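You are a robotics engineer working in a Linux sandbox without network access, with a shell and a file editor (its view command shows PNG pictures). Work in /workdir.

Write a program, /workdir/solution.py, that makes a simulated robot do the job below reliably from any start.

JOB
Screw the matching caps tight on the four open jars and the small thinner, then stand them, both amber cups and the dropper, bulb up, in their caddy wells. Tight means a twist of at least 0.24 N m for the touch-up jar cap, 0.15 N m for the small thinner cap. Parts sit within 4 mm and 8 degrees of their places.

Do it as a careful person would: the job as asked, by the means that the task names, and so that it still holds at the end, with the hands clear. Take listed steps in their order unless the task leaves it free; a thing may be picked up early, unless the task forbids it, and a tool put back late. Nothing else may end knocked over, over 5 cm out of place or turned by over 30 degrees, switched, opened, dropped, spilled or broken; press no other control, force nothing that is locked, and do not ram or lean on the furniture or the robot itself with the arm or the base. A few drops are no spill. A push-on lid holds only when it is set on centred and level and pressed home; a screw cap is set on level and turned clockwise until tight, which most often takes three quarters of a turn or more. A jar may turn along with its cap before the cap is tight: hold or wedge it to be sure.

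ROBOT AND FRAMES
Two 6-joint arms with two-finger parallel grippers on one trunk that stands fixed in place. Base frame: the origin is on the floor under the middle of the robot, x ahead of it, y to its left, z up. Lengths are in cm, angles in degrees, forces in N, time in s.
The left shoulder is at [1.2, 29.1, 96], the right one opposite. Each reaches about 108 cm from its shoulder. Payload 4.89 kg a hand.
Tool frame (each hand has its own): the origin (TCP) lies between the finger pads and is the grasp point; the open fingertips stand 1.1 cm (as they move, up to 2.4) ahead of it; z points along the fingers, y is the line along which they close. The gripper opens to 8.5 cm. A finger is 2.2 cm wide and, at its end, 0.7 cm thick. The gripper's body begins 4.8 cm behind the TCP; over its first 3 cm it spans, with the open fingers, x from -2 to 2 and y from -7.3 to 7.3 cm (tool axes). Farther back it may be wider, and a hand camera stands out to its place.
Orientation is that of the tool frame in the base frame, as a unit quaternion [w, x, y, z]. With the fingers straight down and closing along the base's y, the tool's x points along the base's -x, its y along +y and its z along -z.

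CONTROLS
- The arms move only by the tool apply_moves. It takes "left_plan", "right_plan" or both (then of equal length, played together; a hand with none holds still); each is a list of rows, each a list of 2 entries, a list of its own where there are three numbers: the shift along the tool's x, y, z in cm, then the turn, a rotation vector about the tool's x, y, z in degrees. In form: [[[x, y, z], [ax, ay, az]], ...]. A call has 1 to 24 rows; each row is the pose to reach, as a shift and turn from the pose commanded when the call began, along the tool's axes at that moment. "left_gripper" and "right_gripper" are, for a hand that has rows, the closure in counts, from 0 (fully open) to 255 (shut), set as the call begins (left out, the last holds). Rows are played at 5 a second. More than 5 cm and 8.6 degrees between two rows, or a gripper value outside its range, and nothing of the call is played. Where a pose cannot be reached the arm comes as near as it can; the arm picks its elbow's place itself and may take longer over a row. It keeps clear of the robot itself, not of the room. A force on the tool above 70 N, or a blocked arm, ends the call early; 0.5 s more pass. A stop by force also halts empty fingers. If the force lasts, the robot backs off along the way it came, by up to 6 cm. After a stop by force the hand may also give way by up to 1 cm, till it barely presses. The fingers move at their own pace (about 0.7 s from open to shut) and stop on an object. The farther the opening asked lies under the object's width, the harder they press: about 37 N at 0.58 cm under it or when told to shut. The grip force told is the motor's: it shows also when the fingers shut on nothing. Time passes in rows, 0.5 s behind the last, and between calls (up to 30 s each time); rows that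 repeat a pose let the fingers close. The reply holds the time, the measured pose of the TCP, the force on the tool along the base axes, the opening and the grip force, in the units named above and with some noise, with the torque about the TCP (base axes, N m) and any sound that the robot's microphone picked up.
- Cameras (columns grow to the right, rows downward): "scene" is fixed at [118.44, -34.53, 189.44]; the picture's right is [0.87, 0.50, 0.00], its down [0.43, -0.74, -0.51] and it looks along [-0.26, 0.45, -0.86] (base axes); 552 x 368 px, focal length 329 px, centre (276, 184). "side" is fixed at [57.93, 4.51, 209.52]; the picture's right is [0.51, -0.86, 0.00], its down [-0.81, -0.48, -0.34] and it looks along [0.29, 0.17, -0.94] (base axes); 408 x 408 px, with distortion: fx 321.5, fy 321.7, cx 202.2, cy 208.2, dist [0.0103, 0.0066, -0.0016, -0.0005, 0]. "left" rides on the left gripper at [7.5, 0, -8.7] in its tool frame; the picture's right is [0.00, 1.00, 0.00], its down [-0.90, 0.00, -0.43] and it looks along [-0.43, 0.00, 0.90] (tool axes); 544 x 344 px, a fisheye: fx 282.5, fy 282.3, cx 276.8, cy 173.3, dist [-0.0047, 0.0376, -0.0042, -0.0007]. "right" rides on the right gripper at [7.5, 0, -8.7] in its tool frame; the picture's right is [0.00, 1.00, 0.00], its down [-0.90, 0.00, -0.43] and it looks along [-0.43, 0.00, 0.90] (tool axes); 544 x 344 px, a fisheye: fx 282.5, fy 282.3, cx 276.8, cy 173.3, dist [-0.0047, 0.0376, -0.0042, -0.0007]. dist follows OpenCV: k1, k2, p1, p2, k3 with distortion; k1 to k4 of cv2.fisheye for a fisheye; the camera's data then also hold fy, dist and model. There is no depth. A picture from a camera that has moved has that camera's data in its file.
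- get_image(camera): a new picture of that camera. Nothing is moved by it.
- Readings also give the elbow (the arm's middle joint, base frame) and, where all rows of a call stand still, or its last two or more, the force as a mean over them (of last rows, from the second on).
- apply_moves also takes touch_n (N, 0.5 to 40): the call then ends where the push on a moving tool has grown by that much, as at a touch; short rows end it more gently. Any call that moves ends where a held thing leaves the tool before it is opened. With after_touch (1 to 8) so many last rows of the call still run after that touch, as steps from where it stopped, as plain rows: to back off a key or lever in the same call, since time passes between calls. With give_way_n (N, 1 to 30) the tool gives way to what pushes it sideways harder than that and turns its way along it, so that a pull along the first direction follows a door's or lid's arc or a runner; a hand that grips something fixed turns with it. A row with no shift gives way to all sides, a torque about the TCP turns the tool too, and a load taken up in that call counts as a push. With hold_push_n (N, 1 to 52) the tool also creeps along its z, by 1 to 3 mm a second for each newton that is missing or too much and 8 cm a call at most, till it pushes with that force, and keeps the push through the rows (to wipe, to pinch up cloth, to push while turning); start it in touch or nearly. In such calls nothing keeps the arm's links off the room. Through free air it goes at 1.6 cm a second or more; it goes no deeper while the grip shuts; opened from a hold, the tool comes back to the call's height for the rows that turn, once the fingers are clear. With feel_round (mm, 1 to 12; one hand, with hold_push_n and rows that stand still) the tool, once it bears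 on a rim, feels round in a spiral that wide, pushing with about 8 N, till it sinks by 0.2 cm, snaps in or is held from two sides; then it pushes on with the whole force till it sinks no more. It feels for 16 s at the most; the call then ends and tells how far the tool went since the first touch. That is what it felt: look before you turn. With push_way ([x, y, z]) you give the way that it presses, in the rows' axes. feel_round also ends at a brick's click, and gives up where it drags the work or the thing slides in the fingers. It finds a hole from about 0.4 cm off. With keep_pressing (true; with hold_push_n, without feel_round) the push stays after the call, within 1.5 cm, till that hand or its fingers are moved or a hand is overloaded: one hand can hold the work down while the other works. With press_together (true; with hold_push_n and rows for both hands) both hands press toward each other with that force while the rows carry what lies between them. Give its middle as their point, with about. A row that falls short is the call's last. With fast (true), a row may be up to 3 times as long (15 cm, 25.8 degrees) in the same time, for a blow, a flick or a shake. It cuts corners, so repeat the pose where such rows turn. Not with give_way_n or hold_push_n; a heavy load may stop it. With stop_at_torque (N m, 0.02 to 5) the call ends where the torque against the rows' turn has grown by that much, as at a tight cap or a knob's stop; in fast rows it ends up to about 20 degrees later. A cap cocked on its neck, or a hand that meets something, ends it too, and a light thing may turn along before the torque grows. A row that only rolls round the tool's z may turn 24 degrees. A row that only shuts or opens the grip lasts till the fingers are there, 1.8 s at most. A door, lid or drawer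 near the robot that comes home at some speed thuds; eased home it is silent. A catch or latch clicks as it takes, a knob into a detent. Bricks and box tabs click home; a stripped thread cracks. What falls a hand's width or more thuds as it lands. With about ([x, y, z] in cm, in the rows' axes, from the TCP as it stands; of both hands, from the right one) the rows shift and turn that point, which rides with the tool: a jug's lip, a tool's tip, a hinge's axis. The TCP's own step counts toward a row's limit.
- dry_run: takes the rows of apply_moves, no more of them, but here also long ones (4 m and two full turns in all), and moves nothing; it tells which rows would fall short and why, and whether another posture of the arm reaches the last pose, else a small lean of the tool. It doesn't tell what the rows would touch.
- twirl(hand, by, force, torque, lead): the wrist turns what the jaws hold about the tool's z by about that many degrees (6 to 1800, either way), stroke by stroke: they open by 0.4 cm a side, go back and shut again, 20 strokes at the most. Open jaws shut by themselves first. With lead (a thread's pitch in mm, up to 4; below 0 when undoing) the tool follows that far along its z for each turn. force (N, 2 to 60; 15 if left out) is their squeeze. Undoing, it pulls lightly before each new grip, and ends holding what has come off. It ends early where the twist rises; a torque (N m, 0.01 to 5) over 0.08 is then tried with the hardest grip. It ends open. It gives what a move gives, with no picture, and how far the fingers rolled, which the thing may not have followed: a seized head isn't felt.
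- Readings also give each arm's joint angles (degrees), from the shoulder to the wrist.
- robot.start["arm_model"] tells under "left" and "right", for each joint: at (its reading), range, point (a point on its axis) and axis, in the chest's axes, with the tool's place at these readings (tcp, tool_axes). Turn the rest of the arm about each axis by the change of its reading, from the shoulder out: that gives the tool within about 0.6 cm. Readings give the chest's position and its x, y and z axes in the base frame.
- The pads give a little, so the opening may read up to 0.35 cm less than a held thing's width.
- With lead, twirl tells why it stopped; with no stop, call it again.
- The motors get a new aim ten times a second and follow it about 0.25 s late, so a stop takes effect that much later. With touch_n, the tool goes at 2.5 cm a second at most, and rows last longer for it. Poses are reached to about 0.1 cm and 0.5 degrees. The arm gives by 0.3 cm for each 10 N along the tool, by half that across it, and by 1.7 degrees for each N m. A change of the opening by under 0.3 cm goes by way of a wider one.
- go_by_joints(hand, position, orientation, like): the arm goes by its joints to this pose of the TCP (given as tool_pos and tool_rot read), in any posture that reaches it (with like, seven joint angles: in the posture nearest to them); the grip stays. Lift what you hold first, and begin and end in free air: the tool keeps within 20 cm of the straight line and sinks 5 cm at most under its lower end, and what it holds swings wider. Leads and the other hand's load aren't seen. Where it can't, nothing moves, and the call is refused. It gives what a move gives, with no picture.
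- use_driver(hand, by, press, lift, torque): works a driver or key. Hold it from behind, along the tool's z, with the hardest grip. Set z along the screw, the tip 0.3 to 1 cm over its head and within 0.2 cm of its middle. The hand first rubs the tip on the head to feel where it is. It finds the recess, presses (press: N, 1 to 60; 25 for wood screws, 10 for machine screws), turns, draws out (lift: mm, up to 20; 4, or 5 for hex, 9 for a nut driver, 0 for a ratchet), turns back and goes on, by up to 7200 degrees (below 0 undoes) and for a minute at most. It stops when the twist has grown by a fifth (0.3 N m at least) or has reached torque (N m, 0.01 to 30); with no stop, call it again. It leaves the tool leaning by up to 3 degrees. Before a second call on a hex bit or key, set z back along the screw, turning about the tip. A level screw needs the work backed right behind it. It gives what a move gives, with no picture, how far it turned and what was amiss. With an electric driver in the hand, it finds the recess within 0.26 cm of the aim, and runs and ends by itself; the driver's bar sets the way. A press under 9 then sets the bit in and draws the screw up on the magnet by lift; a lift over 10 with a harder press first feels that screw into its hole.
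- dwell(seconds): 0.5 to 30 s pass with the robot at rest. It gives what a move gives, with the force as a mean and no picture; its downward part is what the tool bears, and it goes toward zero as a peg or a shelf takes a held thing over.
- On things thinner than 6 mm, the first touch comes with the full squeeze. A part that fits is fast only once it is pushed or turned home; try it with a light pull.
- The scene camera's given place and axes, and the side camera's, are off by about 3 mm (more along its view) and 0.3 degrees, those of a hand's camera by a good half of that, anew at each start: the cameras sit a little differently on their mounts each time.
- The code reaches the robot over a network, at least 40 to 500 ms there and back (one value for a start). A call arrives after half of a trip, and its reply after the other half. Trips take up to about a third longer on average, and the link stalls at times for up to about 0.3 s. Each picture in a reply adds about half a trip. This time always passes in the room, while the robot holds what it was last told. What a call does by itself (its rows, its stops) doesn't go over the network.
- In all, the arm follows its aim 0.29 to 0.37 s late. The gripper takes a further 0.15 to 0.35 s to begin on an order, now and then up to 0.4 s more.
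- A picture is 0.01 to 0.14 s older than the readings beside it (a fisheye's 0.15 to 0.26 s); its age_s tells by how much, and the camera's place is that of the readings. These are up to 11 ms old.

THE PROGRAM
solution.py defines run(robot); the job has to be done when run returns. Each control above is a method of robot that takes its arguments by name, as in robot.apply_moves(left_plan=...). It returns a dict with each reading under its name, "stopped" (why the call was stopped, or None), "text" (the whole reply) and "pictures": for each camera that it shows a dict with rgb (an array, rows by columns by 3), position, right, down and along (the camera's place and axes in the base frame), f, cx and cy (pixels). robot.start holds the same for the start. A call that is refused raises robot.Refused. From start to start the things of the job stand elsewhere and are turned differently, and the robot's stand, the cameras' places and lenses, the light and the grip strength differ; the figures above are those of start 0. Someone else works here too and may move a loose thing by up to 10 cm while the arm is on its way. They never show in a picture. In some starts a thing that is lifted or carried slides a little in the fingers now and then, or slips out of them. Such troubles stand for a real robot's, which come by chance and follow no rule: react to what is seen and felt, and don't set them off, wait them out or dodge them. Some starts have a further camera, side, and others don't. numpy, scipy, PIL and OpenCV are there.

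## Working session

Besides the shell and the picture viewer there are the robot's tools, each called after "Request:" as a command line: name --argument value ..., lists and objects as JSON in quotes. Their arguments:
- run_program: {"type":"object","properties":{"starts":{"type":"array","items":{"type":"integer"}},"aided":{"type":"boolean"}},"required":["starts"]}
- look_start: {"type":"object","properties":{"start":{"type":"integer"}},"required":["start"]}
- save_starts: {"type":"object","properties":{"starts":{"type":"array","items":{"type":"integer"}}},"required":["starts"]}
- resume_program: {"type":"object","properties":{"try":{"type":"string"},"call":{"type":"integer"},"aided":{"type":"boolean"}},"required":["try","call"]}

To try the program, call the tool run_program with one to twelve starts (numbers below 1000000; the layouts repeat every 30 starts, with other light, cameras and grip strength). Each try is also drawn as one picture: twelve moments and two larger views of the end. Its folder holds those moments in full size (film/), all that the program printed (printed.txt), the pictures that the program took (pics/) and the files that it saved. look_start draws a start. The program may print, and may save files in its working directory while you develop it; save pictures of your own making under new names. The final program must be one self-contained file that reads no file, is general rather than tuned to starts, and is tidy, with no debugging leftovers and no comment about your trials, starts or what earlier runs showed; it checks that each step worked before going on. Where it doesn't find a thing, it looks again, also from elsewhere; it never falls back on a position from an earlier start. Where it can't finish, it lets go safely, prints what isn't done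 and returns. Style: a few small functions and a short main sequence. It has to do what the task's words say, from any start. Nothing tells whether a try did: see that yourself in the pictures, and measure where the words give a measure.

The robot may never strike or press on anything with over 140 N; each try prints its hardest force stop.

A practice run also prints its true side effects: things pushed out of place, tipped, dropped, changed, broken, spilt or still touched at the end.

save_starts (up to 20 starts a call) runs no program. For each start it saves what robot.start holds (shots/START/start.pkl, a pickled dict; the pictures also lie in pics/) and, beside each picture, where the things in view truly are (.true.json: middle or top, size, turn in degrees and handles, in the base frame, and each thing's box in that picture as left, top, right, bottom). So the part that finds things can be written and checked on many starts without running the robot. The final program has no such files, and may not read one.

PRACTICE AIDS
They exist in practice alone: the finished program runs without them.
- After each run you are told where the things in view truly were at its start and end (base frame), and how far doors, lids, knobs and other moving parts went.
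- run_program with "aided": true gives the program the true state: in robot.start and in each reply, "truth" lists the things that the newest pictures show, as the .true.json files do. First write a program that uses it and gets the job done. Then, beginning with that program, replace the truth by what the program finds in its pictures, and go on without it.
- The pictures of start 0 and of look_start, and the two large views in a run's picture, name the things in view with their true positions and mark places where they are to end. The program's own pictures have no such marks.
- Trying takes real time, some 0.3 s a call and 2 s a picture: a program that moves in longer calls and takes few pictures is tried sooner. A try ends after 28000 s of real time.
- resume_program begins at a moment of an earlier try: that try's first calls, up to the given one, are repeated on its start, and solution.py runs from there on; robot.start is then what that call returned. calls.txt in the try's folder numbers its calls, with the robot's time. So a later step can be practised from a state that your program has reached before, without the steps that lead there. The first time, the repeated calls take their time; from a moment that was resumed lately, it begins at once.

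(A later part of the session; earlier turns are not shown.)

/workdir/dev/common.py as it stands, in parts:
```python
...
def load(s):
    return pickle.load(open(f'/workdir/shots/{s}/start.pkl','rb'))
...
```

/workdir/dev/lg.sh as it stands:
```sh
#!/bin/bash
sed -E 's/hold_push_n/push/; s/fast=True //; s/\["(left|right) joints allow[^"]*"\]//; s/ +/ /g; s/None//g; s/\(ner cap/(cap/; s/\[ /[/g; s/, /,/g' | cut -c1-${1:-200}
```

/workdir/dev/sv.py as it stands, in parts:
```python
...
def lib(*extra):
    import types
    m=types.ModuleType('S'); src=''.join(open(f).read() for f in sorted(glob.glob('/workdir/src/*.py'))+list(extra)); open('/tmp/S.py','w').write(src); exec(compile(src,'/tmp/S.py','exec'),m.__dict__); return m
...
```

View /workdir/pics/close1.png

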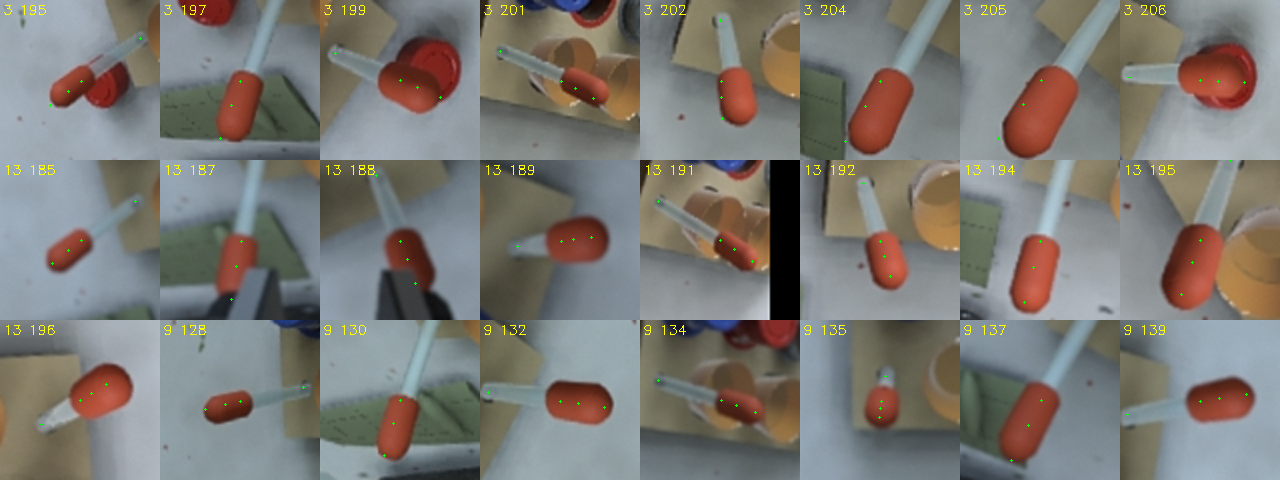

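```bash
cd /workdir; for s in 0 1 3 4 9 13; do echo == $s; awk '/^>> home_in \(.dropper/{f=1} f{print} /shows_at/{f=0}' runs/012_start$s/log.txt | grep -v SHOT | dev/lg.sh 230 | tail -n +3 | head -n -2 | tail -8; done
```

```text
== 0
t899.2 r n6 p[88.34 -0.08 86.37 18.91 43.04] F[-0.6,-1.1,-0.1] M[0.0,-0.01,0.0] w1.27 g36.3 rel[1.9 -0.1 4.9] [(jar [84.2 -4.1 76.4] 148.0 0) (cup [91.4 4.6 76.5] 53.0 0) (dropper [90.2 0.5 81.5] 41.0 0) (jar cap [84.2 -4.1 78.4] 
t900.7 r push=4 n4 p[88.35 -0.1 85.75 19.02 42.92] F[-0.2,-0.6,0.3] M[0.02,0.0,0.01] w1.27 g36.8 rel[1.9 -0. 4.9] [(jar [84.2 -4.1 76.4] 148.0 0) (cup [91.4 4.6 76.5] 53.0 0) (dropper [90.2 0.5 80.9] 41.0 0) (jar cap [84.2 -4.1 78
t902.1 r push=4 n4 p[88.34 -0.08 85.04 18.91 43.04] F[1.0,-0.1,-0.2] M[-0.01,0.01,-0.01] w1.27 g37.4 rel[1.9 -0.1 4.9] [(jar [84.2 -4.1 76.4] 148.0 0) (cup [91.4 4.6 76.5] 53.0 0) (dropper [90.2 0.5 80.1] 41.0 0) (jar cap [84.2 -4
t903.6 r push=4 n4 p[88.33 -0.11 84.81 18.92 43.18] F[-0.7,-0.6,5.3] M[0.01,0.01,-0.01] w1.27 g36.5 rel[1.9 -0. 4.9] [(jar [84.2 -4.1 76.4] 148.0 0) (cup [91.4 4.6 76.5] 53.0 0) (dropper [90.2 0.5 79.9] 41.0 0) (jar cap [84.2 -4.1
<< dab sunk 1.90 at [90.16 0.51 74.57] lever [-0.67 0.73] cpu0.0
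<< home_in home cpu0.0
t905.4 r open=2.7 n1 p[88.33 -0.11 84.81 18.92 43.18] F[-0.9,0.2,0.2] M[0.07,0.0,0.01] w2.67 g0.0 [(jar [84.2 -4.1 76.4] 148.0 0) (cup [91.4 4.6 76.5] 53.0 0) (dropper [90.0 0.8 79.9] 41.0 5) (jar cap [84.2 -4.1 78.4] 127.0 0)]
t906.6 r n3 p[88.45 -0.07 90.53 18.92 43.18] F[-0.3,0.4,-0.1] M[0.01,0.01,0.0] w2.67 g0.0 [(jar [84.2 -4.1 76.4] 148.0 0) (cup [91.4 4.6 76.5] 53.0 0) (dropper [89.8 0.4 79.9] 42.0 5) (jar cap [84.2 -4.1 78.4] 127.0 0)]
== 1
t715.1 l n6 p[68.98 -6.63 86.39 -28.08 51.8 ] F[-1.0,0.1,0.6] M[0.07,0.02,0.0] w1.27 g19.8 rel[2.4 0. 4.9] [(cup [73.8 -4.8 76.5] -122.0 0) (dropper [71.1 -7.7 81.5] -5.0 0)]
t716.6 l push=4 n4 p[68.99 -6.61 85.71 -28.12 51.82] F[-0.1,-0.5,0.7] M[-0.04,0.04,-0.01] w1.27 g19.5 rel[2.4 -0. 4.8] [(cup [73.8 -4.8 76.5] -122.0 0) (dropper [71.0 -7.7 80.8] -5.0 1)]
t718.1 l push=4 n4 p[68.99 -6.62 85.09 -28.11 51.92] F[-0.3,-0.4,0.1] M[0.01,0.04,-0.01] w1.27 g19.6 rel[2.4 -0. 4.8] [(cup [73.8 -4.8 76.5] -122.0 0) (dropper [71.0 -7.7 80.2] -5.0 1)]
t719.7 l push=4 n4 p[68.99 -6.62 84.78 -28.16 52.2 ] F[-0.8,-0.4,5.4] M[-0.03,-0.04,0.03] w1.27 g19.5 rel[2.5 0.1 4.8] [(cup [73.8 -4.8 76.5] -122.0 0) (dropper [71.0 -7.6 79.9] -5.0 1)]
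<< dab sunk 1.93 at [70.84 -7.58 74.76] lever [0.37 1.15] cpu0.0
<< home_in home cpu0.1
t721.4 l open=2.7 n1 p[68.98 -6.62 84.78 -28.16 52.2 ] F[0.7,-0.6,-0.1] M[0.0,-0.01,-0.03] w2.7 g0.1 [(cup [73.8 -4.8 76.5] -122.0 0) (dropper [71.0 -7.6 79.9] -5.0 1)]
t722.8 l n3 p[69.08 -6.82 90.35 -28.05 51.81] F[0.4,-0.3,0.6] M[0.0,0.01,0.0] w2.71 g0.0 [(cup [73.8 -4.8 76.5] -122.0 0) (dropper [71.0 -7.6 79.9] -5.0 1)]
== 3
t955.2 r n6 p[88.29 6.2 86.39 22.16 43.03] F[-0.1,1.0,-0.7] M[0.01,0.05,-0.01] w1.28 g42.8 rel[2. -0. 5.] [(cup [90.8 11.1 76.5] 154.0 0) (dropper [90.1 6.9 81.4] 45.0 0)]
t956.8 r push=4 n4 p[88.31 6.21 85.72 22.16 43.03] F[0.4,-0.5,-0.3] M[0.03,0.0,0.0] w1.28 g42.8 rel[2. -0. 5.] [(cup [90.8 11.1 76.5] 154.0 0) (dropper [90.1 6.9 80.7] 45.0 0)]
t958.4 r push=4 n4 p[88.3 6.19 85.03 22.16 43.03] F[-0.4,-0.1,-0.1] M[0.05,0.0,0.02] w1.28 g43.1 rel[2. -0. 5.] [(cup [90.8 11.1 76.5] 154.0 0) (dropper [90.1 6.9 80.0] 45.0 0)]
t959.9 r push=4 n4 p[88.29 6.19 84.9 22.02 43.27] F[-0.3,-0.3,5.0] M[0.0,-0.03,-0.01] w1.28 g42.4 rel[2. -0. 5.] [(cup [90.8 11.1 76.5] 154.0 0) (dropper [90.1 6.9 79.9] 45.0 0)]
<< dab sunk 1.77 at [90.16 6.91 74.59] lever [-0.65 -0.1 ] cpu0.0
<< home_in home cpu0.0
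t961.7 r open=2.7 n1 p[88.3 6.19 84.9 22.02 43.27] F[-0.3,0.3,1.3] M[0.01,-0.02,0.01] w2.66 g0.0 [(cup [90.8 11.1 76.5] 154.0 0) (dropper [90.1 7.2 79.9] 45.0 3)]
t963.1 r n3 p[88.34 6.16 90.63 22.08 43.1 ] F[-0.4,-0.1,0.3] M[-0.01,-0.01,-0.01] w2.66 g0.0 [(cup [90.8 11.1 76.5] 154.0 0) (dropper [90.1 7.2 79.9] 45.0 3)]
== 4
t872.8 r n6 p[90.38 -4.25 86.41 15.75 42.94] F[-0.5,0.2,0.4] M[-0.01,0.01,0.01] w1.28 g42.6 rel[1.8 -0.1 5.2] [(cup [92.8 0.4 76.5] 30.0 0) (dropper [92.5 -3.7 81.4] 38.0 0)]
t874.3 r push=4 n4 p[90.4 -4.25 85.77 15.6 43.03] F[-0.1,-0.2,0.3] M[-0.05,-0.07,0.0] w1.28 g42.9 rel[1.9 -0.1 5.2] [(cup [92.8 0.4 76.5] 30.0 0) (dropper [92.5 -3.7 80.7] 38.0 0)]
t875.9 r push=4 n4 p[90.43 -4.24 85.13 15.75 42.94] F[-0.4,0.2,-0.1] M[0.01,0.03,0.01] w1.28 g42.8 rel[1.9 -0.1 5.1] [(cup [92.8 0.4 76.5] 30.0 0) (dropper [92.5 -3.7 80.1] 38.0 0)]
t877.6 r push=4 n4 p[90.4 -4.25 84.94 15.6 43.03] F[0.0,0.0,4.9] M[-0.02,-0.04,-0.01] w1.28 g42.4 rel[1.9 -0.1 5.2] [(cup [92.8 0.4 76.5] 30.0 0) (dropper [92.5 -3.7 79.9] 38.0 0)]
<< dab sunk 1.80 at [92.41 -3.62 74.73] lever [-1.19 -1.04] cpu0.0
<< home_in home cpu0.0
t879.4 r open=2.7 n1 p[90.41 -4.25 84.95 15.75 43.04] F[0.2,1.0,-0.6] M[-0.01,0.03,0.03] w2.69 g0.0 [(cup [92.8 0.4 76.5] 30.0 0) (dropper [92.5 -3.8 79.9] 38.0 1)]
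t880.7 r n3 p[90.61 -4.11 90.4 15.69 42.98] F[0.5,-0.7,0.4] M[0.0,0.05,0.02] w2.69 g0.2 [(cup [92.8 0.4 76.5] 30.0 0) (dropper [92.5 -3.8 79.9] 38.0 1)]
== 9
t904.9 r n6 p[78.03 -0.22 86.16 21.09 51.56] F[-0.6,1.0,0.0] M[-0.01,0.0,-0.01] w1.27 g21.2 rel[2.4 0. 4.9] [(cup [80.8 4.6 76.5] 75.0 0) (dropper [80.2 0.6 81.2] 44.0 1)]
t906.9 r push=4 n4 p[78.02 -0.22 85.68 21.08 51.41] F[0.4,0.7,-0.4] M[-0.02,0.06,0.03] w1.27 g21.2 rel[2.5 0. 4.9] [(cup [80.8 4.6 76.5] 75.0 0) (dropper [80.1 0.6 80.7] 44.0 1)]
t908.7 r push=4 n4 p[78.07 -0.21 85.06 21.08 51.41] F[0.2,0.2,-0.1] M[-0.02,0.0,-0.01] w1.27 g21.2 rel[2.5 0.1 4.8] [(cup [80.8 4.6 76.5] 75.0 0) (dropper [80.1 0.6 80.1] 44.0 1)]
t910.7 r push=4 n4 p[78.02 -0.21 84.92 21.13 51.68] F[-0.8,-0.4,3.8] M[0.03,-0.03,0.0] w1.27 g20.8 rel[2.6 0. 4.9] [(cup [80.8 4.6 76.5] 75.0 0) (dropper [80.1 0.6 79.9] 44.0 1)]
<< dab sunk 1.73 at [79.93 0.48 74.63] lever [1.05 1.18] cpu0.0
<< home_in home cpu0.1
t912.8 r open=2.7 n1 p[78.01 -0.21 84.92 21.13 51.68] F[-0.5,0.2,-0.1] M[-0.02,0.02,-0.01] w2.72 g0.0 [(cup [80.8 4.6 76.5] 75.0 0) (dropper [80.2 0.6 79.9] 44.0 0)]
t914.5 r n3 p[78.16 -0.17 90.59 21.07 51.5 ] F[0.1,0.1,0.0] M[-0.01,-0.03,0.0] w2.72 g0.1 [(cup [80.8 4.6 76.5] 75.0 0) (dropper [80.2 0.6 79.9] 44.0 0)]
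== 13
t936.8 r n6 p[89.59 4.38 86.43 6. 52. ] F[0.2,0.0,-0.1] M[-0.04,0.01,-0.03] w1.3 g40.8 rel[2.5 -0.1 4.8] [(cup [91.7 8.9 76.5] 23.0 0) (dropper [91.8 4.5 81.5] 29.0 1)]
t938.5 r push=4 n4 p[89.61 4.38 85.71 6.05 51.9 ] F[-0.6,0.8,-1.0] M[0.12,0.01,0.03] w1.3 g40.0 rel[2.5 -0. 4.8] [(cup [91.7 8.9 76.5] 23.0 0) (dropper [91.8 4.6 80.8] 29.0 1)]
t940.1 r push=4 n4 p[89.61 4.38 85.1 6. 52. ] F[-0.4,0.7,-0.6] M[0.0,0.03,0.01] w1.3 g40.5 rel[2.6 -0. 4.8] [(cup [91.7 8.9 76.5] 23.0 0) (dropper [91.8 4.6 80.1] 29.0 1)]
t941.7 r push=4 n4 p[89.57 4.35 84.87 5.9 52.16] F[-1.0,-1.0,5.6] M[-0.01,-0.01,0.01] w1.3 g40.6 rel[2.6 0. 4.7] [(cup [91.7 8.9 76.5] 23.0 0) (dropper [91.7 4.6 79.9] 29.0 1)]
<< dab sunk 1.76 at [91.71 4.58 74.75] lever [-0.15 1.4 ] cpu0.0
<< home_in home cpu0.0
t943.5 r open=2.7 n1 p[89.56 4.35 84.87 5.9 52.31] F[-0.7,1.2,0.4] M[0.0,-0.01,0.01] w2.67 g0.1 [(cup [91.7 8.9 76.5] 23.0 0) (dropper [91.7 4.5 79.9] 29.0 0)]
t944.9 r n3 p[89.66 4.29 90.43 5.9 52.16] F[-0.4,0.3,-0.5] M[-0.02,0.02,-0.03] w2.67 g0.1 [(cup [91.7 8.9 76.5] 23.0 0) (dropper [91.7 4.5 79.9] 29.0 0)]
```

```bash
cd /workdir; grep -B14 -A3 "did not close on the thinner cap" runs/012_start0/log.txt | dev/lg.sh 260; echo; grep -B10 -A2 "did not close on the blue cap" runs/012_start9/log.txt | dev/lg.sh 260;  echo; grep -B8 -A2 "met something" runs/012_start9/log.txt | dev/lg.sh 260
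```

```text
t120.3 l n9 p[46.3 46.15 102.06 -0.11 -0.34] F[0.6,0.0,-0.7] M[0.02,0.04,-0.03] w6.52 g0.0 []
t123.2 r n11 p[85.32 -15.23 93.4 -130.2 -0.51] F[0.3,0.5,-1.5] M[-0.04,-0.01,0.0] w3.33 g36.7 rel[0.1 -0. 2. ] [(jar [85.4 -15.1 89.5] 151.0 0) (jar cap [85.4 -15.1 91.4] 110.0 0)]
t129.5 r touch_n=4 n14 p[85.37 -15.22 80.3 -130.56 0.14] F[-0.9,0.8,1.0] M[-0.01,-0.02,0.0] w3.33 g36.6 rel[0. -0. 1.9] stopped in row 13 (right hand): the force on the tool changed by as much as was asked; the commanded pose now lies on the row's li [(jar [85
t130.8 r open=4.8 n1 p[85.37 -15.22 80.31 -130.56 0.14] F[-0.3,0.7,-0.5] M[-0.03,0.02,-0.01] w4.75 g0.0 [(jar [85.4 -15.2 76.4] 151.0 0) (jar cap [85.4 -15.2 78.3] 110.0 0)]
t132.1 r n3 p[85.41 -15.31 86.29 -130.61 0.01] F[0.7,-1.0,-0.4] M[-0.01,-0.01,0.01] w4.75 g0.0 [(jar [85.4 -15.2 76.4] 151.0 0) (jar cap [85.4 -15.2 78.3] 110.0 0)]
>> close thinner
>> pick_up ('thinner cap','right tilt 15 head 13 cost 0.5')
t137.2 r n12 p[92.44 -8.33 89.56 13.14 10.04] F[0.1,-0.2,-1.2] M[-0.02,-0.02,-0.01] w4.75 g0.0 [(thi cap [92.9 -8.4 74.8] -13.0 0)]
SHOT 17 look_again
<< confirm ('thinner cap',array([92.88,-8.37,73.99]),array([92.81,-8.26,73.99]),('thi cap',array([-0.09,0.14])),np.float64(1.56),np.float64(0.0)) cpu0.0
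t138.6 r open=4.4 n3 p[92.46 -8.39 88.38 12.63 14.8 ] F[-0.3,0.5,-0.1] M[-0.01,0.0,-0.01] w4.44 g0.1 [(thi cap [92.9 -8.4 74.8] -13.0 0)]
t144.3 r touch_n=4 n13 p[92.65 -8.38 76.98 13.17 15.24] F[0.4,0.0,0.1] M[0.03,-0.03,-0.02] w4.44 g0.0 []
t145.2 r n1 p[92.42 -8.38 76.97 12.65 15.17] F[0.4,-0.3,-0.7] M[-0.02,0.02,-0.03] w4.44 g0.0 []
t146.7 r open=0.0 n1 p[92.42 -8.38 76.96 12.65 15.17] F[0.0,-0.8,0.7] M[0.03,0.01,-0.04] w0.0 g30.5 []
Setback: the fingers did not close on the thinner cap.
t147.9 r open=1.4 n1 p[92.42 -8.38 76.96 12.65 15.17] F[0.4,0.7,0.1] M[0.0,0.02,0.0] w1.41 g0.0 []
t149.4 r n4 p[90.44 -8.67 84.72 12.63 14.92] F[-0.6,-0.2,-0.3] M[0.02,0.01,0.0] w1.41 g0.1 []
t152.5 r n12 p[46.16 -46.27 101.96 0.23 0.23] F[-1.0,-0.6,-0.6] M[0.01,0.03,0.05] w1.41 g0.1 []

t265.8 r open=4.8 n1 p[67.3 19.64 80.6 -103.65 -0.48] F[-0.3,0.9,0.1] M[0.01,0.01,-0.01] w4.76 g0.0 [(jar [67.3 19.5 76.4] 6.0 0) (jar cap [67.3 19.5 78.3] 62.0 0)]
t267.6 r n3 p[67.44 19.47 86.55 -103.65 -0.48] F[-0.3,0.6,-0.6] M[0.0,-0.01,-0.02] w4.76 g0.0 [(jar [67.3 19.5 76.4] 6.0 0) (jar cap [67.3 19.5 78.3] 62.0 0)]
>> close blue jar
>> pick_up ('blue cap','right tilt 0 head 7 cost 0.0')
t271.9 r n11 p[77.44 -20.13 89.82 6.65 0.35] F[0.2,0.3,0.5] M[-0.03,0.0,-0.04] w4.76 g0.1 [(jar cap [75.3 -20.3 74.8] -46.0 0)]
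SHOT 19 look_again
<< confirm ('blue cap',array([75.1 ,-20.33,74.06]),array([75.17,-20.37,74.06]),('jar cap',array([-0.13,-0.07])),np.float64(1.66),np.float64(0.0)) cpu0.0
t274.3 r open=4.8 n3 p[74.9 -20.26 88.27 6.65 -0.13] F[-0.1,0.5,0.0] M[0.02,0.0,0.01] w4.76 g0.1 [(jar cap [75.3 -20.3 74.8] -46.0 0)]
t280.4 r touch_n=4 n13 p[75.1 -20.36 76.73 6.65 -0.13] F[1.1,0.9,-0.3] M[0.0,0.01,0.0] w4.76 g0.0 []
t282.5 r open=0.0 n1 p[75.1 -20.36 76.73 6.65 -0.13] F[0.6,0.3,0.7] M[-0.02,0.01,-0.04] w0.0 g16.9 []
Setback: the fingers did not close on the blue cap.
t284.5 r open=1.4 n1 p[75.11 -20.37 76.73 6.77 -0.44] F[-0.1,0.0,0.2] M[-0.01,0.01,0.0] w1.39 g0.1 []
t286.4 r n4 p[75.13 -20.22 85.03 6.65 -0.13] F[0.2,0.7,0.1] M[-0.02,0.01,0.02] w1.39 g0.1 []

<< shows_at ('silver jar',True,(0.84,np.float64(0.0),array([-0.08,0.01]))) cpu0.0
>> stow black jar
>> pick_up ('black jar','left tilt 0 head 6 cost 0.0')
t1052.5 l n6 p[69.63 35.43 90.85 5.5 0.12] F[-0.3,0.1,-0.6] M[-0.03,-0.02,-0.01] w4.72 g0.2 [(jar [67.2 34.8 76.4] -100.0 0) (jar cap [67.2 34.8 78.3] 142.0 0)]
SHOT 75 look_again
<< confirm ('black jar',array([67.15,34.67,73.97]),array([67.33,34.75,73.97]),('jar',array([0.13,-0.05])),np.float64(1.46),np.float64(0.05)) cpu0.0
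t1055.0 l open=4.8 n3 p[67.24 34.33 88.16 5.96 -0.35] F[0.5,0.1,-0.4] M[-0.01,0.02,0.02] w4.72 g0.1 [(jar [67.2 34.8 76.4] -100.0 0) (jar cap [67.2 34.8 78.3] 142.0 0)]
t1059.7 l touch_n=4 n11 p[67.34 34.59 80.87 5.96 0.12] F[0.9,0.2,-0.1] M[-0.02,-0.02,0.0] w4.72 g0.2 [(jar [67.2 34.8 76.4] -100.0 0) (jar cap [67.2 34.8 78.3] 142.0 0)]
Setback: the fingers met something on their way down to the black jar.
t1061.4 l open=6.1 n1 p[67.34 34.59 80.86 5.39 0.12] F[-0.6,-0.2,0.9] M[-0.02,0.01,-0.01] w6.12 g0.0 [(jar [67.2 34.8 76.4] -100.0 0) (jar cap [67.2 34.8 78.3] 142.0 0)]
t1063.4 l n4 p[67.35 34.62 88.79 5.39 0.12] F[0.7,0.3,-0.8] M[-0.01,0.02,0.01] w6.12 g0.1 [(jar [67.2 34.8 76.4] -100.0 0) (jar cap [67.2 34.8 78.3] 142.0 0)]
```

```bash
cd /workdir; grep "^t1059.7" runs/012_start9/log.txt; grep -E "^ *[0-9]+.*105[0-9]\.[0-9]" runs/012_start9/calls.txt | cut -c1-300 | tail -4; echo; awk '/^>> home_in \(.first cup/{f=1} f{print} /Setback/{if(f)exit}' runs/012_start9/log.txt | grep -v SHOT | dev/lg.sh 250 | head -40
```

```text
t1059.7 l touch_n=4 n11 p[67.34 34.59 80.87  5.96  0.12] F[0.9, 0.2, -0.1] M[-0.02, -0.02, 0.0] w4.72 g0.2    [(jar [67.2 34.8 76.4] -100.0 0) (jar cap [67.2 34.8 78.3] 142.0 0)]
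433 1052.5 s apply_moves
434 1053.0 s get_image
435 1055.0 s apply_moves
436 1059.7 s apply_moves

>> home_in ('first cup','right tilt 0 head 23 cost 1.1',array([80.81,4.62,76.38]),array([0.02,-0. ,4.88]))
t694.9 r n4 p[81.36 4.8 91.72 22.96 -0.02] F[0.1,-0.7,0.2] M[0.0,-0.04,-0.02] w4.23 g4.8 rel[-0.1 -0. 2.9] [(cup [81.5 4.8 88.8] -110.0 0)]
t700.4 r touch_n=4 n12 p[80.48 4.39 82.04 23.43 0.38] F[0.3,0.4,-0.2] M[0.0,-0.02,-0.02] w4.23 g4.7 rel[-0.1 -0. 2.9] [(cup [80.6 4.4 79.1] -109.0 0)]
t702.7 r n6 p[80.95 4.79 81.62 22.96 -0.14] F[0.5,0.4,0.3] M[-0.02,0.03,-0.02] w4.23 g4.5 rel[-0.1 -0. 2.9] [(cup [81.1 4.8 78.7] -110.0 0)]
t704.6 r push=4 n4 p[80.95 4.77 80.91 22.96 -0.14] F[0.1,-0.2,0.2] M[0.01,0.0,0.03] w4.23 g5.0 rel[-0.2 -0. 2.9] [(cup [81.1 4.8 78.0] -110.0 0)]
t706.5 r push=4 n4 p[80.97 4.77 80.31 22.96 -0.14] F[0.0,0.3,0.2] M[0.0,-0.01,-0.01] w4.23 g4.8 rel[-0.1 -0. 2.9] [(cup [81.1 4.8 77.4] -110.0 0)]
t708.4 r push=4 n4 p[80.95 4.78 79.62 22.96 -0.14] F[-0.2,0.3,-0.2] M[-0.03,0.0,0.0] w4.23 g4.7 rel[-0.2 -0. 2.9] [(cup [81.1 4.8 76.7] -110.0 0)]
t710.3 r push=4 n4 p[80.97 4.74 79.43 22.84 -0.02] F[-1.7,-0.9,4.5] M[-0.02,-0.01,0.0] w4.23 g4.9 rel[-0.1 0. 2.9] [(cup [81.1 4.8 76.5] -110.0 0)]
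<< dab sunk 2.61 at [80.95 4.72 73.77] lever [2.38 0.71] cpu0.0
Setback: the first cup did not go home.
```

```bash
cd /workdir; grep -B45 "black jar did not go home" runs/012_start9/log.txt | awk '/^>> home_in/{f=1} f' | dev/lg.sh 200 | tail -22; echo; grep -B80 "thinner did not go home" runs/012_start13/log.txt | awk '/^>> home_in/{f=1} f' | dev/lg.sh 200 | tail -24
```

```text
>> home_in ('black jar','left tilt 0 head -84 cost 0.0',array([78. ,16.82,76.4 ]),array([0. ,-0. ,6.41]))
t1205.8 l n4 p[77.98 16.76 92.87 -84.41 -0.18] F[0.1,0.4,-0.3] M[0.02,0.01,-0.02] w3.32 g20.7 rel[0. 0. 2.1] [(jar [78.0 16.8 88.9] 170.0 0) (jar [77.1 12.0 77.0] -45.0 0) (jar cap [78.0 16.8 90.8] 52
t1211.2 l touch_n=4 n12 p[78.46 16.8 83.69 -83.84 0.02] F[-0.5,-0.1,-0.9] M[0.01,0.0,0.03] w3.32 g20.9 rel[-0. 0. 2.1] [(jar [78.5 16.8 79.7] 171.0 0) (jar [77.1 12.0 77.0] -45.0 0) (jar cap [78.5 16.
t1213.5 l n6 p[78.04 16.87 83.41 -84.16 -0.09] F[0.5,0.7,-0.1] M[-0.04,0.01,0.0] w3.32 g20.5 rel[0. -0. 2.] [(jar [78.0 16.9 79.4] 170.0 0) (jar [77.1 12.0 77.0] -45.0 0) (jar cap [78.0 16.9 81.4] 52.
t1215.4 l push=8 n4 p[78.07 16.87 82.03 -84.16 -0.09] F[0.2,-0.8,0.3] M[-0.03,0.01,-0.02] w3.32 g20.9 rel[0. 0. 2.] [(jar [78.1 16.9 78.1] 170.0 0) (jar [77.1 12.0 77.0] -45.0 0) (jar cap [78.1 16.9 8
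t1217.3 l push=8 n4 p[78.1 16.84 81. -84.16 -0.09] F[-1.2,0.6,4.4] M[0.03,0.07,-0.05] w3.32 g20.6 rel[0.1 0. 2.1] [(jar [78.1 16.9 77.0] 170.0 0) (jar [77.1 12.0 77.0] -45.0 0) (jar cap [78.1 16.9 78.
<< dab sunk 2.69 at [78.08 16.85 73.71] lever [0.41 -0.33] cpu0.0
Setback: the black jar did not go home.

t1050.5 l n3 p[86.24 20.25 86.5 -65.92 0.12] F[-0.7,-0.3,0.1] M[-0.01,0.02,0.01] w4.78 g0.1 [(jar [86.3 20.2 77.0] -166.0 0) (jar [86.5 15.4 77.0] -161.0 0) (jar cap [86.3 20.2 78.9] -170.0 0) (jar ca
t1052.3 l n5 p[87.31 18.06 94.79 -65.92 0.03] F[-0.8,-0.3,0.0] M[0.02,0.0,0.0] w4.78 g0.1 [(jar [86.3 20.2 77.0] -166.0 0) (jar [86.5 15.4 77.0] -161.0 0) (cup [91.7 14.2 76.5] 37.0 0) (jar cap [86.3 
SHOT 107 stow
<< shows_at ('black jar',True,(0.96,np.float64(0.01),array([-0.39,0.05]))) cpu0.0
>> stow thinner
>> pick_up ('thinner','left tilt 0 head -22 cost 0.0')
t1054.8 l n6 p[81.96 -4.01 93.85 -22.39 5.13] F[0.1,0.4,0.1] M[0.0,0.01,-0.01] w4.78 g0.0 [(thi bottle [81.3 -3.6 78.8] -138.0 0) (thi cap [81.3 -3.6 83.1] -51.0 0)]
SHOT 108 look_again
<< confirm ('thinner',array([81.3 ,-3.67,74.1 ]),array([81.27,-3.69,74.1 ]),('thi bottle',array([-0.03,-0.09])),np.float64(1.06),np.float64(0.03)) cpu0.1
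t1057.2 l open=4.4 n3 p[81.26 -3.69 91.11 -22.37 -0.43] F[0.2,-0.3,-0.7] M[0.0,-0.02,0.0] w4.35 g0.0 [(thi bottle [81.3 -3.6 78.8] -138.0 0) (thi cap [81.3 -3.6 83.1] -51.0 0)]
t1061.0 l touch_n=4 n11 p[81.54 -3.64 85.03 -22.96 0.22] F[-0.5,0.3,0.1] M[0.0,0.0,-0.01] w4.35 g0.1 [(thi bottle [81.3 -3.6 78.8] -138.0 0) (thi cap [81.3 -3.6 83.1] -51.0 0)]
t1062.0 l n1 p[81.24 -3.58 85.15 -22.26 -0.16] F[0.8,-0.6,0.9] M[-0.02,0.0,-0.01] w4.35 g0.0 [(thi bottle [81.3 -3.6 78.8] -138.0 0) (thi cap [81.3 -3.6 83.1] -51.0 0)]
t1064.3 l open=0.0 n1 p[81.24 -3.6 85.15 -22.26 -0.16] F[0.1,-0.5,0.6] M[0.03,0.0,-0.01] w3.0 g41.0 [(thi bottle [81.3 -3.6 78.8] -138.0 0) (thi cap [81.3 -3.6 83.1] -51.0 0)]
t1065.7 l n3 p[81.24 -3.49 91.11 -22.37 -0.32] F[-0.4,0.4,-0.3] M[0.0,0.02,-0.04] w3.0 g41.0 rel[-0.1 0. 2. ] [(thi bottle [81.3 -3.6 84.8] -138.0 1) (thi cap [81.3 -3.5 89.1] -51.0 1)]
t1068.9 l n12 p[91.19 27.11 98.01 24.24 0.18] F[-0.1,-0.4,0.1] M[-0.02,0.02,0.04] w3.0 g40.9 rel[-0.1 -0. 2. ] [(thi bottle [91.3 27.1 91.7] -92.0 1) (thi cap [91.3 27.1 96.0] -4.0 1)]
SHOT 109 stow
>> home_in ('thinner','left tilt 0 head -6 cost 0.0',array([91.73,19.94,76.5 ]),array([-0.09,-0. ,11.05]))
t1070.7 l n4 p[91.02 20.13 97.78 -5.5 0.11] F[0.1,0.1,-0.3] M[-0.01,0.02,0.0] w3.0 g40.4 rel[-0.1 -0. 2.1] [(jar [86.3 20.2 77.0] -166.0 0) (thi bottle [91.1 20.1 91.4] -122.0 0) (cup [91.7 14.2 76.5]
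t1075.9 l touch_n=4 n12 p[91.64 19.96 88.3 -5.96 -0.01] F[0.9,0.0,0.1] M[0.05,0.01,0.03] w3.0 g40.6 rel[-0.1 -0.1 2.1] [(jar [86.3 20.2 77.0] -166.0 0) (thi bottle [91.7 19.9 81.9] -122.0 0) (cup [91.
t1077.8 l n6 p[91.61 19.96 88.03 -5.5 -0.01] F[0.0,0.7,-1.3] M[0.0,0.0,0.02] w3.0 g40.3 rel[-0.1 -0.1 2. ] [(jar [86.3 20.2 77.0] -166.0 0) (thi bottle [91.7 19.9 81.7] -122.0 0) (cup [91.7 14.2 76.5]
t1079.5 l push=8 n4 p[91.59 19.96 86.68 -5.5 -0.01] F[0.2,0.6,-0.6] M[0.0,-0.02,0.0] w3.0 g41.1 rel[-0.1 0. 2.1] [(jar [86.3 20.2 77.0] -166.0 0) (thi bottle [91.7 20.0 80.3] -122.0 0) (cup [91.7 14.2
t1081.1 l push=8 n4 p[91.61 19.95 85.74 -5.5 -0.01] F[-0.8,0.8,8.0] M[0.06,0.12,0.0] w3.0 g40.7 rel[-0.1 0.1 2. ] [(jar [86.3 20.2 77.0] -166.0 0) (thi bottle [91.7 19.9 79.4] -122.0 0) (cup [91.7 14.
<< dab sunk 2.56 at [91.7 19.96 73.94] lever [-0.41 -0.44] cpu0.0
Setback: the thinner did not go home.
```

```bash
cd /workdir; cat > dev/lag.py <<'E'
import sys; sys.path.insert(0,'dev')
from sv import *
S=lib()
for d in sorted(glob.glob('runs/012_start*')):
    e=[];c=[]
    for f in sorted(glob.glob(d+'/shot_*.pkl')):
        s=pickle.load(open(f,'rb')); p=s['pic']
        off=(np.array(p['position'])-s['pose'][:3])@s['axes']; e.append((off,s['cam'],p.get('age_s')))
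    for h in ('left','right'):
        o=np.array([x[0] for x in e if x[1]==h]); m=np.median(o,0); n=np.linalg.norm(o-m,axis=1)
        print(d,h,m,np.percentile(n,[50,75,90,99]))
print(p.keys())
E
python3 dev/lag.py; grep -B6 "^t1211.2" runs/012_start9/log.txt | dev/lg.sh 150;  grep -B6 "^t700.4" runs/012_start9/log.txt | dev/lg.sh 150
```

```text
runs/012_start0 left [ 7.5  -0.04 -8.78] [0.05 0.08 0.1  0.14]
runs/012_start0 right [ 7.49  0.04 -8.76] [0.04 0.07 0.11 0.14]
runs/012_start1 left [ 7.5   0.08 -8.79] [0.05 0.1  0.15 0.19]
runs/012_start1 right [ 7.52 -0.05 -8.79] [0.08 0.13 0.14 0.16]
runs/012_start13 left [ 7.56  0.03 -8.79] [0.05 0.1  0.12 0.14]
runs/012_start13 right [ 7.47 -0.07 -8.77] [0.05 0.07 0.17 0.19]
runs/012_start3 left [ 7.54 -0.03 -8.77] [0.04 0.06 0.08 0.11]
runs/012_start3 right [ 7.45 -0.   -8.76] [0.04 0.06 0.12 0.15]
runs/012_start4 left [ 7.48  0.05 -8.78] [0.05 0.07 0.14 0.16]
runs/012_start4 right [ 7.55 -0.03 -8.79] [0.05 0.08 0.13 0.14]
runs/012_start9 left [ 7.46  0.04 -8.78] [0.05 0.07 0.14 0.17]
runs/012_start9 right [ 7.56 -0.01 -8.78] [0.06 0.08 0.12 0.15]
dict_keys(['position', 'right', 'down', 'along', 'f', 'cx', 'cy', 'fy', 'dist', 'model', 'age_s', 'rgb'])
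t1198.2 l open=0.0 n1 p[67.2 34.86 80.41 5.73 0.12] F[-0.4,-0.2,-0.4] M[-0.01,0.01,0.01] w3.32 g20.6 [(jar [67.2 34.9 76.4] -100.0 0) (jar cap [67.2 3
t1199.9 l n3 p[67.08 34.8 86.34 5.73 0.12] F[0.3,0.6,-0.7] M[0.0,0.01,0.02] w3.32 g20.4 rel[-0. -0. 2.] [(jar [67.1 34.8 82.4] -100.0 0) (jar cap [67.
t1203.3 l n11 p[84.68 14.95 93.44 -83.84 0.41] F[-0.1,-1.8,-0.2] M[0.04,-0.02,0.0] w3.32 g20.6 rel[-0. 0. 2.] [(jar [84.7 14.9 89.5] 171.0 0) (cup [82
SHOT 105 stow
>> home_in ('black jar','left tilt 0 head -84 cost 0.0',array([78. ,16.82,76.4 ]),array([0. ,-0. ,6.41]))
t1205.8 l n4 p[77.98 16.76 92.87 -84.41 -0.18] F[0.1,0.4,-0.3] M[0.02,0.01,-0.02] w3.32 g20.7 rel[0. 0. 2.1] [(jar [78.0 16.8 88.9] 170.0 0) (jar [77.
t1211.2 l touch_n=4 n12 p[78.46 16.8 83.69 -83.84 0.02] F[-0.5,-0.1,-0.9] M[0.01,0.0,0.03] w3.32 g20.9 rel[-0. 0. 2.1] [(jar [78.5 16.8 79.7] 171.0 0)
t687.9 r open=4.0 n1 p[82.37 -15.51 78.86 24.71 0.09] F[-0.4,-0.7,1.3] M[-0.02,0.01,-0.04] w4.23 g5.2 [(cup [82.5 -15.5 75.9] -108.0 0)]
t689.6 r n3 p[82.22 -15.53 84.77 24.71 0.2 ] F[-0.4,0.0,-0.7] M[0.01,0.0,-0.01] w4.23 g4.7 rel[-0.1 0. 2.9] [(cup [82.3 -15.5 81.9] -108.0 0)]
t692.4 r n8 p[84.36 -1.56 91.43 8.26 -0.12] F[0.2,-0.6,0.6] M[-0.03,0.02,0.02] w4.23 g5.2 rel[-0.2 0. 2.9] [(cup [84.5 -1.5 88.5] -125.0 0)]
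SHOT 42 stow
>> home_in ('first cup','right tilt 0 head 23 cost 1.1',array([80.81,4.62,76.38]),array([0.02,-0. ,4.88]))
t694.9 r n4 p[81.36 4.8 91.72 22.96 -0.02] F[0.1,-0.7,0.2] M[0.0,-0.04,-0.02] w4.23 g4.8 rel[-0.1 -0. 2.9] [(cup [81.5 4.8 88.8] -110.0 0)]
t700.4 r touch_n=4 n12 p[80.48 4.39 82.04 23.43 0.38] F[0.3,0.4,-0.2] M[0.0,-0.02,-0.02] w4.23 g4.7 rel[-0.1 -0. 2.9] [(cup [80.6 4.4 79.1] -109.0 0)]
```

```bash
cd /workdir; grep -h "<< turn_tight" runs/012_start*/log.txt | awk '{printf "%.2f ",$3}'; echo; grep -B7 "<< turn_tight 0.7" runs/012_start0/log.txt | dev/lg.sh 200; grep -h -B6 "<< turn_tight 0.5" runs/012_start*/log.txt | dev/lg.sh 170 | tail -15; grep "<< survey" runs/012_start0/log.txt runs/012_start9/log.txt | sed 's/array//g; s/ \+/ /g' | grep -o "\('thinner cap'\|'blue cap'\)[^)]*)" 
```

```text
0.79 0.27 0.47 0.41 0.42 0.25 0.40 0.40 0.41 0.39 0.38 0.27 0.39 0.39 0.41 0.25 0.47 0.44 0.42 0.41 0.57 0.25 0.44 0.46 0.54 0.42 0.24 
t108.3 r stop_at_torque=0.08 n24 p[66.24 -7.96 100.82 43.69 -0.47] F[0.4,0.6,-1.5] M[0.02,0.02,-0.1] w3.36 g36.6 rel[0. -0. 1.9] stopped in row 19 (right hand): the torque grew by the amount asked; th
t109.4 r n2 p[66.23 -7.97 100.85 40.35 -0.58] F[-0.1,0.0,-0.6] M[-0.04,0.02,0.16] w3.36 g37.4 rel[0. -0. 2.] [(jar [66.2 -8.0 96.9] -57.0 0) (jar cap [66.2 -8.0 98.9] -82.0 0)]
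t110.5 r n2 p[66.2 -7.92 100.84 36.11 -0.62] F[1.3,-2.1,-0.9] M[-0.05,0.0,0.14] w3.36 g37.1 rel[0.1 -0. 1.9] [(jar [66.1 -8.0 96.9] -57.0 0) (jar cap [66.1 -8.0 98.9] -86.0 0)]
t111.6 r n2 p[66.22 -7.96 100.83 32.3 -0.58] F[1.1,-0.1,0.4] M[0.04,0.0,0.17] w3.36 g36.7 rel[0. -0. 1.9] [(jar [66.1 -8.0 96.9] -57.0 0) (jar cap [66.2 -8.0 98.9] -90.0 0)]
t112.7 r n2 p[66.22 -7.97 100.85 28.24 -0.61] F[-0.2,0.6,-1.1] M[0.0,-0.01,0.22] w3.36 g37.1 rel[0. -0. 2.] [(jar [66.1 -8.0 97.0] -57.0 0) (jar cap [66.2 -8.0 98.9] -94.0 0)]
t113.8 r n2 p[66.22 -7.98 100.83 24.37 -0.61] F[0.1,-1.0,-0.2] M[-0.03,0.0,0.28] w3.36 g36.8 rel[0. -0. 1.9] [(jar [66.1 -8.0 96.9] -57.0 0) (jar cap [66.2 -8.0 98.9] -98.0 0)]
t114.8 r n2 p[66.23 -7.99 100.83 20.73 -0.6 ] F[0.3,-0.2,-0.2] M[0.02,0.01,0.78] w3.33 g36.4 rel[0.1 0. 1.9] [(jar [66.1 -8.0 96.9] -58.0 0) (jar cap [66.1 -8.0 98.9] -99.0 0)]
<< turn_tight 0.785 cpu0.0
t622.7 l n2 p[66. 7.93 100.61 -4.59 -0.12] F[0.8,-0.1,-0.6] M[-0.01,0.01,0.29] w3.35 g42.3 rel[0. 0.1 2. ] [(jar [66.0 8.0 96.6] 168.0 0) (jar cap [66.0 8.0 98.6] 120.0 0
t623.9 l n2 p[65.98 7.92 100.63 -8.49 -0.12] F[-0.6,-1.5,0.5] M[-0.05,-0.03,0.23] w3.35 g42.6 rel[-0. -0. 2.] [(jar [66.0 7.9 96.6] 165.0 0) (jar cap [66.0 7.9 98.6] 116.
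t625.0 l n2 p[65.96 7.91 100.62 -12.74 -0.22] F[-1.6,0.1,-0.2] M[-0.04,0.04,0.19] w3.35 g42.4 rel[0. -0. 2.] [(jar [65.9 7.9 96.6] 161.0 0) (jar cap [65.9 7.9 98.6] 112.0
t626.2 l n2 p[65.96 7.97 100.64 -16.55 -0.23] F[0.7,-1.3,-0.4] M[-0.11,-0.04,0.3] w3.35 g42.8 rel[0.1 0. 2. ] [(jar [65.9 8.0 96.6] 159.0 0) (jar cap [65.9 8.0 98.6] 108.
t627.4 l n2 p[65.96 8. 100.64 -20.28 -0.09] F[0.1,-2.5,0.7] M[-0.13,-0.05,0.34] w3.35 g42.3 rel[-0. 0. 2.] [(jar [66.0 8.0 96.6] 159.0 0) (jar cap [66.0 8.0 98.6] 104.0 0
t628.5 l n2 p[65.97 8.02 100.63 -24.01 -0.09] F[1.5,-1.9,-0.6] M[-0.14,-0.02,0.57] w3.35 g42.7 rel[-0. -0. 2.1] [(jar [66.0 8.0 96.6] 156.0 0) (jar cap [66.0 8.0 98.5] 10
<< turn_tight 0.575 cpu0.0
--
t439.3 l n2 p[66.18 7.76 100.64 -18.19 0.05] F[0.7,1.3,-1.2] M[-0.04,0.01,0.27] w3.33 g20.8 rel[-0. -0. 1.9] [(jar [66.2 7.7 96.7] 22.0 0) (dropper [68.5 8.2 74.5] -5.0 8
t440.8 l n2 p[66.11 7.83 100.67 -22.01 0.07] F[2.3,-1.8,-0.8] M[-0.05,-0.03,0.33] w3.33 g20.8 rel[-0.1 0. 2. ] [(jar [66.2 7.8 96.8] 22.0 0) (dropper [68.5 8.2 74.5] -5.0
t442.3 l n2 p[66.16 7.79 100.63 -26.24 -0.03] F[0.4,-0.8,0.0] M[-0.06,-0.02,0.31] w3.33 g21.0 rel[-0.1 -0.1 1.9] [(jar [66.2 7.7 96.7] 22.0 0) (dropper [68.5 8.2 74.5] -5
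t443.8 l n2 p[66.15 7.78 100.64 -30.02 -0.13] F[-0.2,-0.1,0.1] M[0.03,0.05,0.35] w3.33 g20.6 rel[-0.1 -0. 1.9] [(jar [66.2 7.7 96.7] 20.0 0) (dropper [68.5 8.2 74.5] -5.0
t445.4 l n2 p[66.18 7.71 100.63 -34.19 -0.01] F[-1.9,-2.8,0.9] M[-0.13,0.15,0.32] w3.33 g21.2 rel[-0. 0. 1.9] [(jar [66.2 7.7 96.7] 15.0 0) (dropper [68.5 8.2 74.5] -5.0 
t446.8 l n2 p[66.14 7.69 100.63 -37.81 -0.03] F[-1.2,-1.1,-1.1] M[-0.11,0.1,0.51] w3.33 g21.0 rel[-0. 0.1 1.9] [(jar [66.2 7.7 96.7] 12.0 0) (dropper [68.5 8.2 74.5] -5.0
<< turn_tight 0.535 cpu0.1
'blue cap', ([ 93.48, -29.17])
'thinner cap', ([92.88, -8.37])
'blue cap', ([ 93.45, -29.17])
'thinner cap', ([100.85, -9.37])
'blue cap', ([ 93.26, -29.16])
'blue cap', ([ 93.44, -29.18])
'blue cap', ([ 75.1 , -20.33])
'thinner cap', ([ 66.7 , -16.93])
'blue cap', ([ 82.12, -21.55])
'thinner cap', ([ 66.52, -17.15])
```

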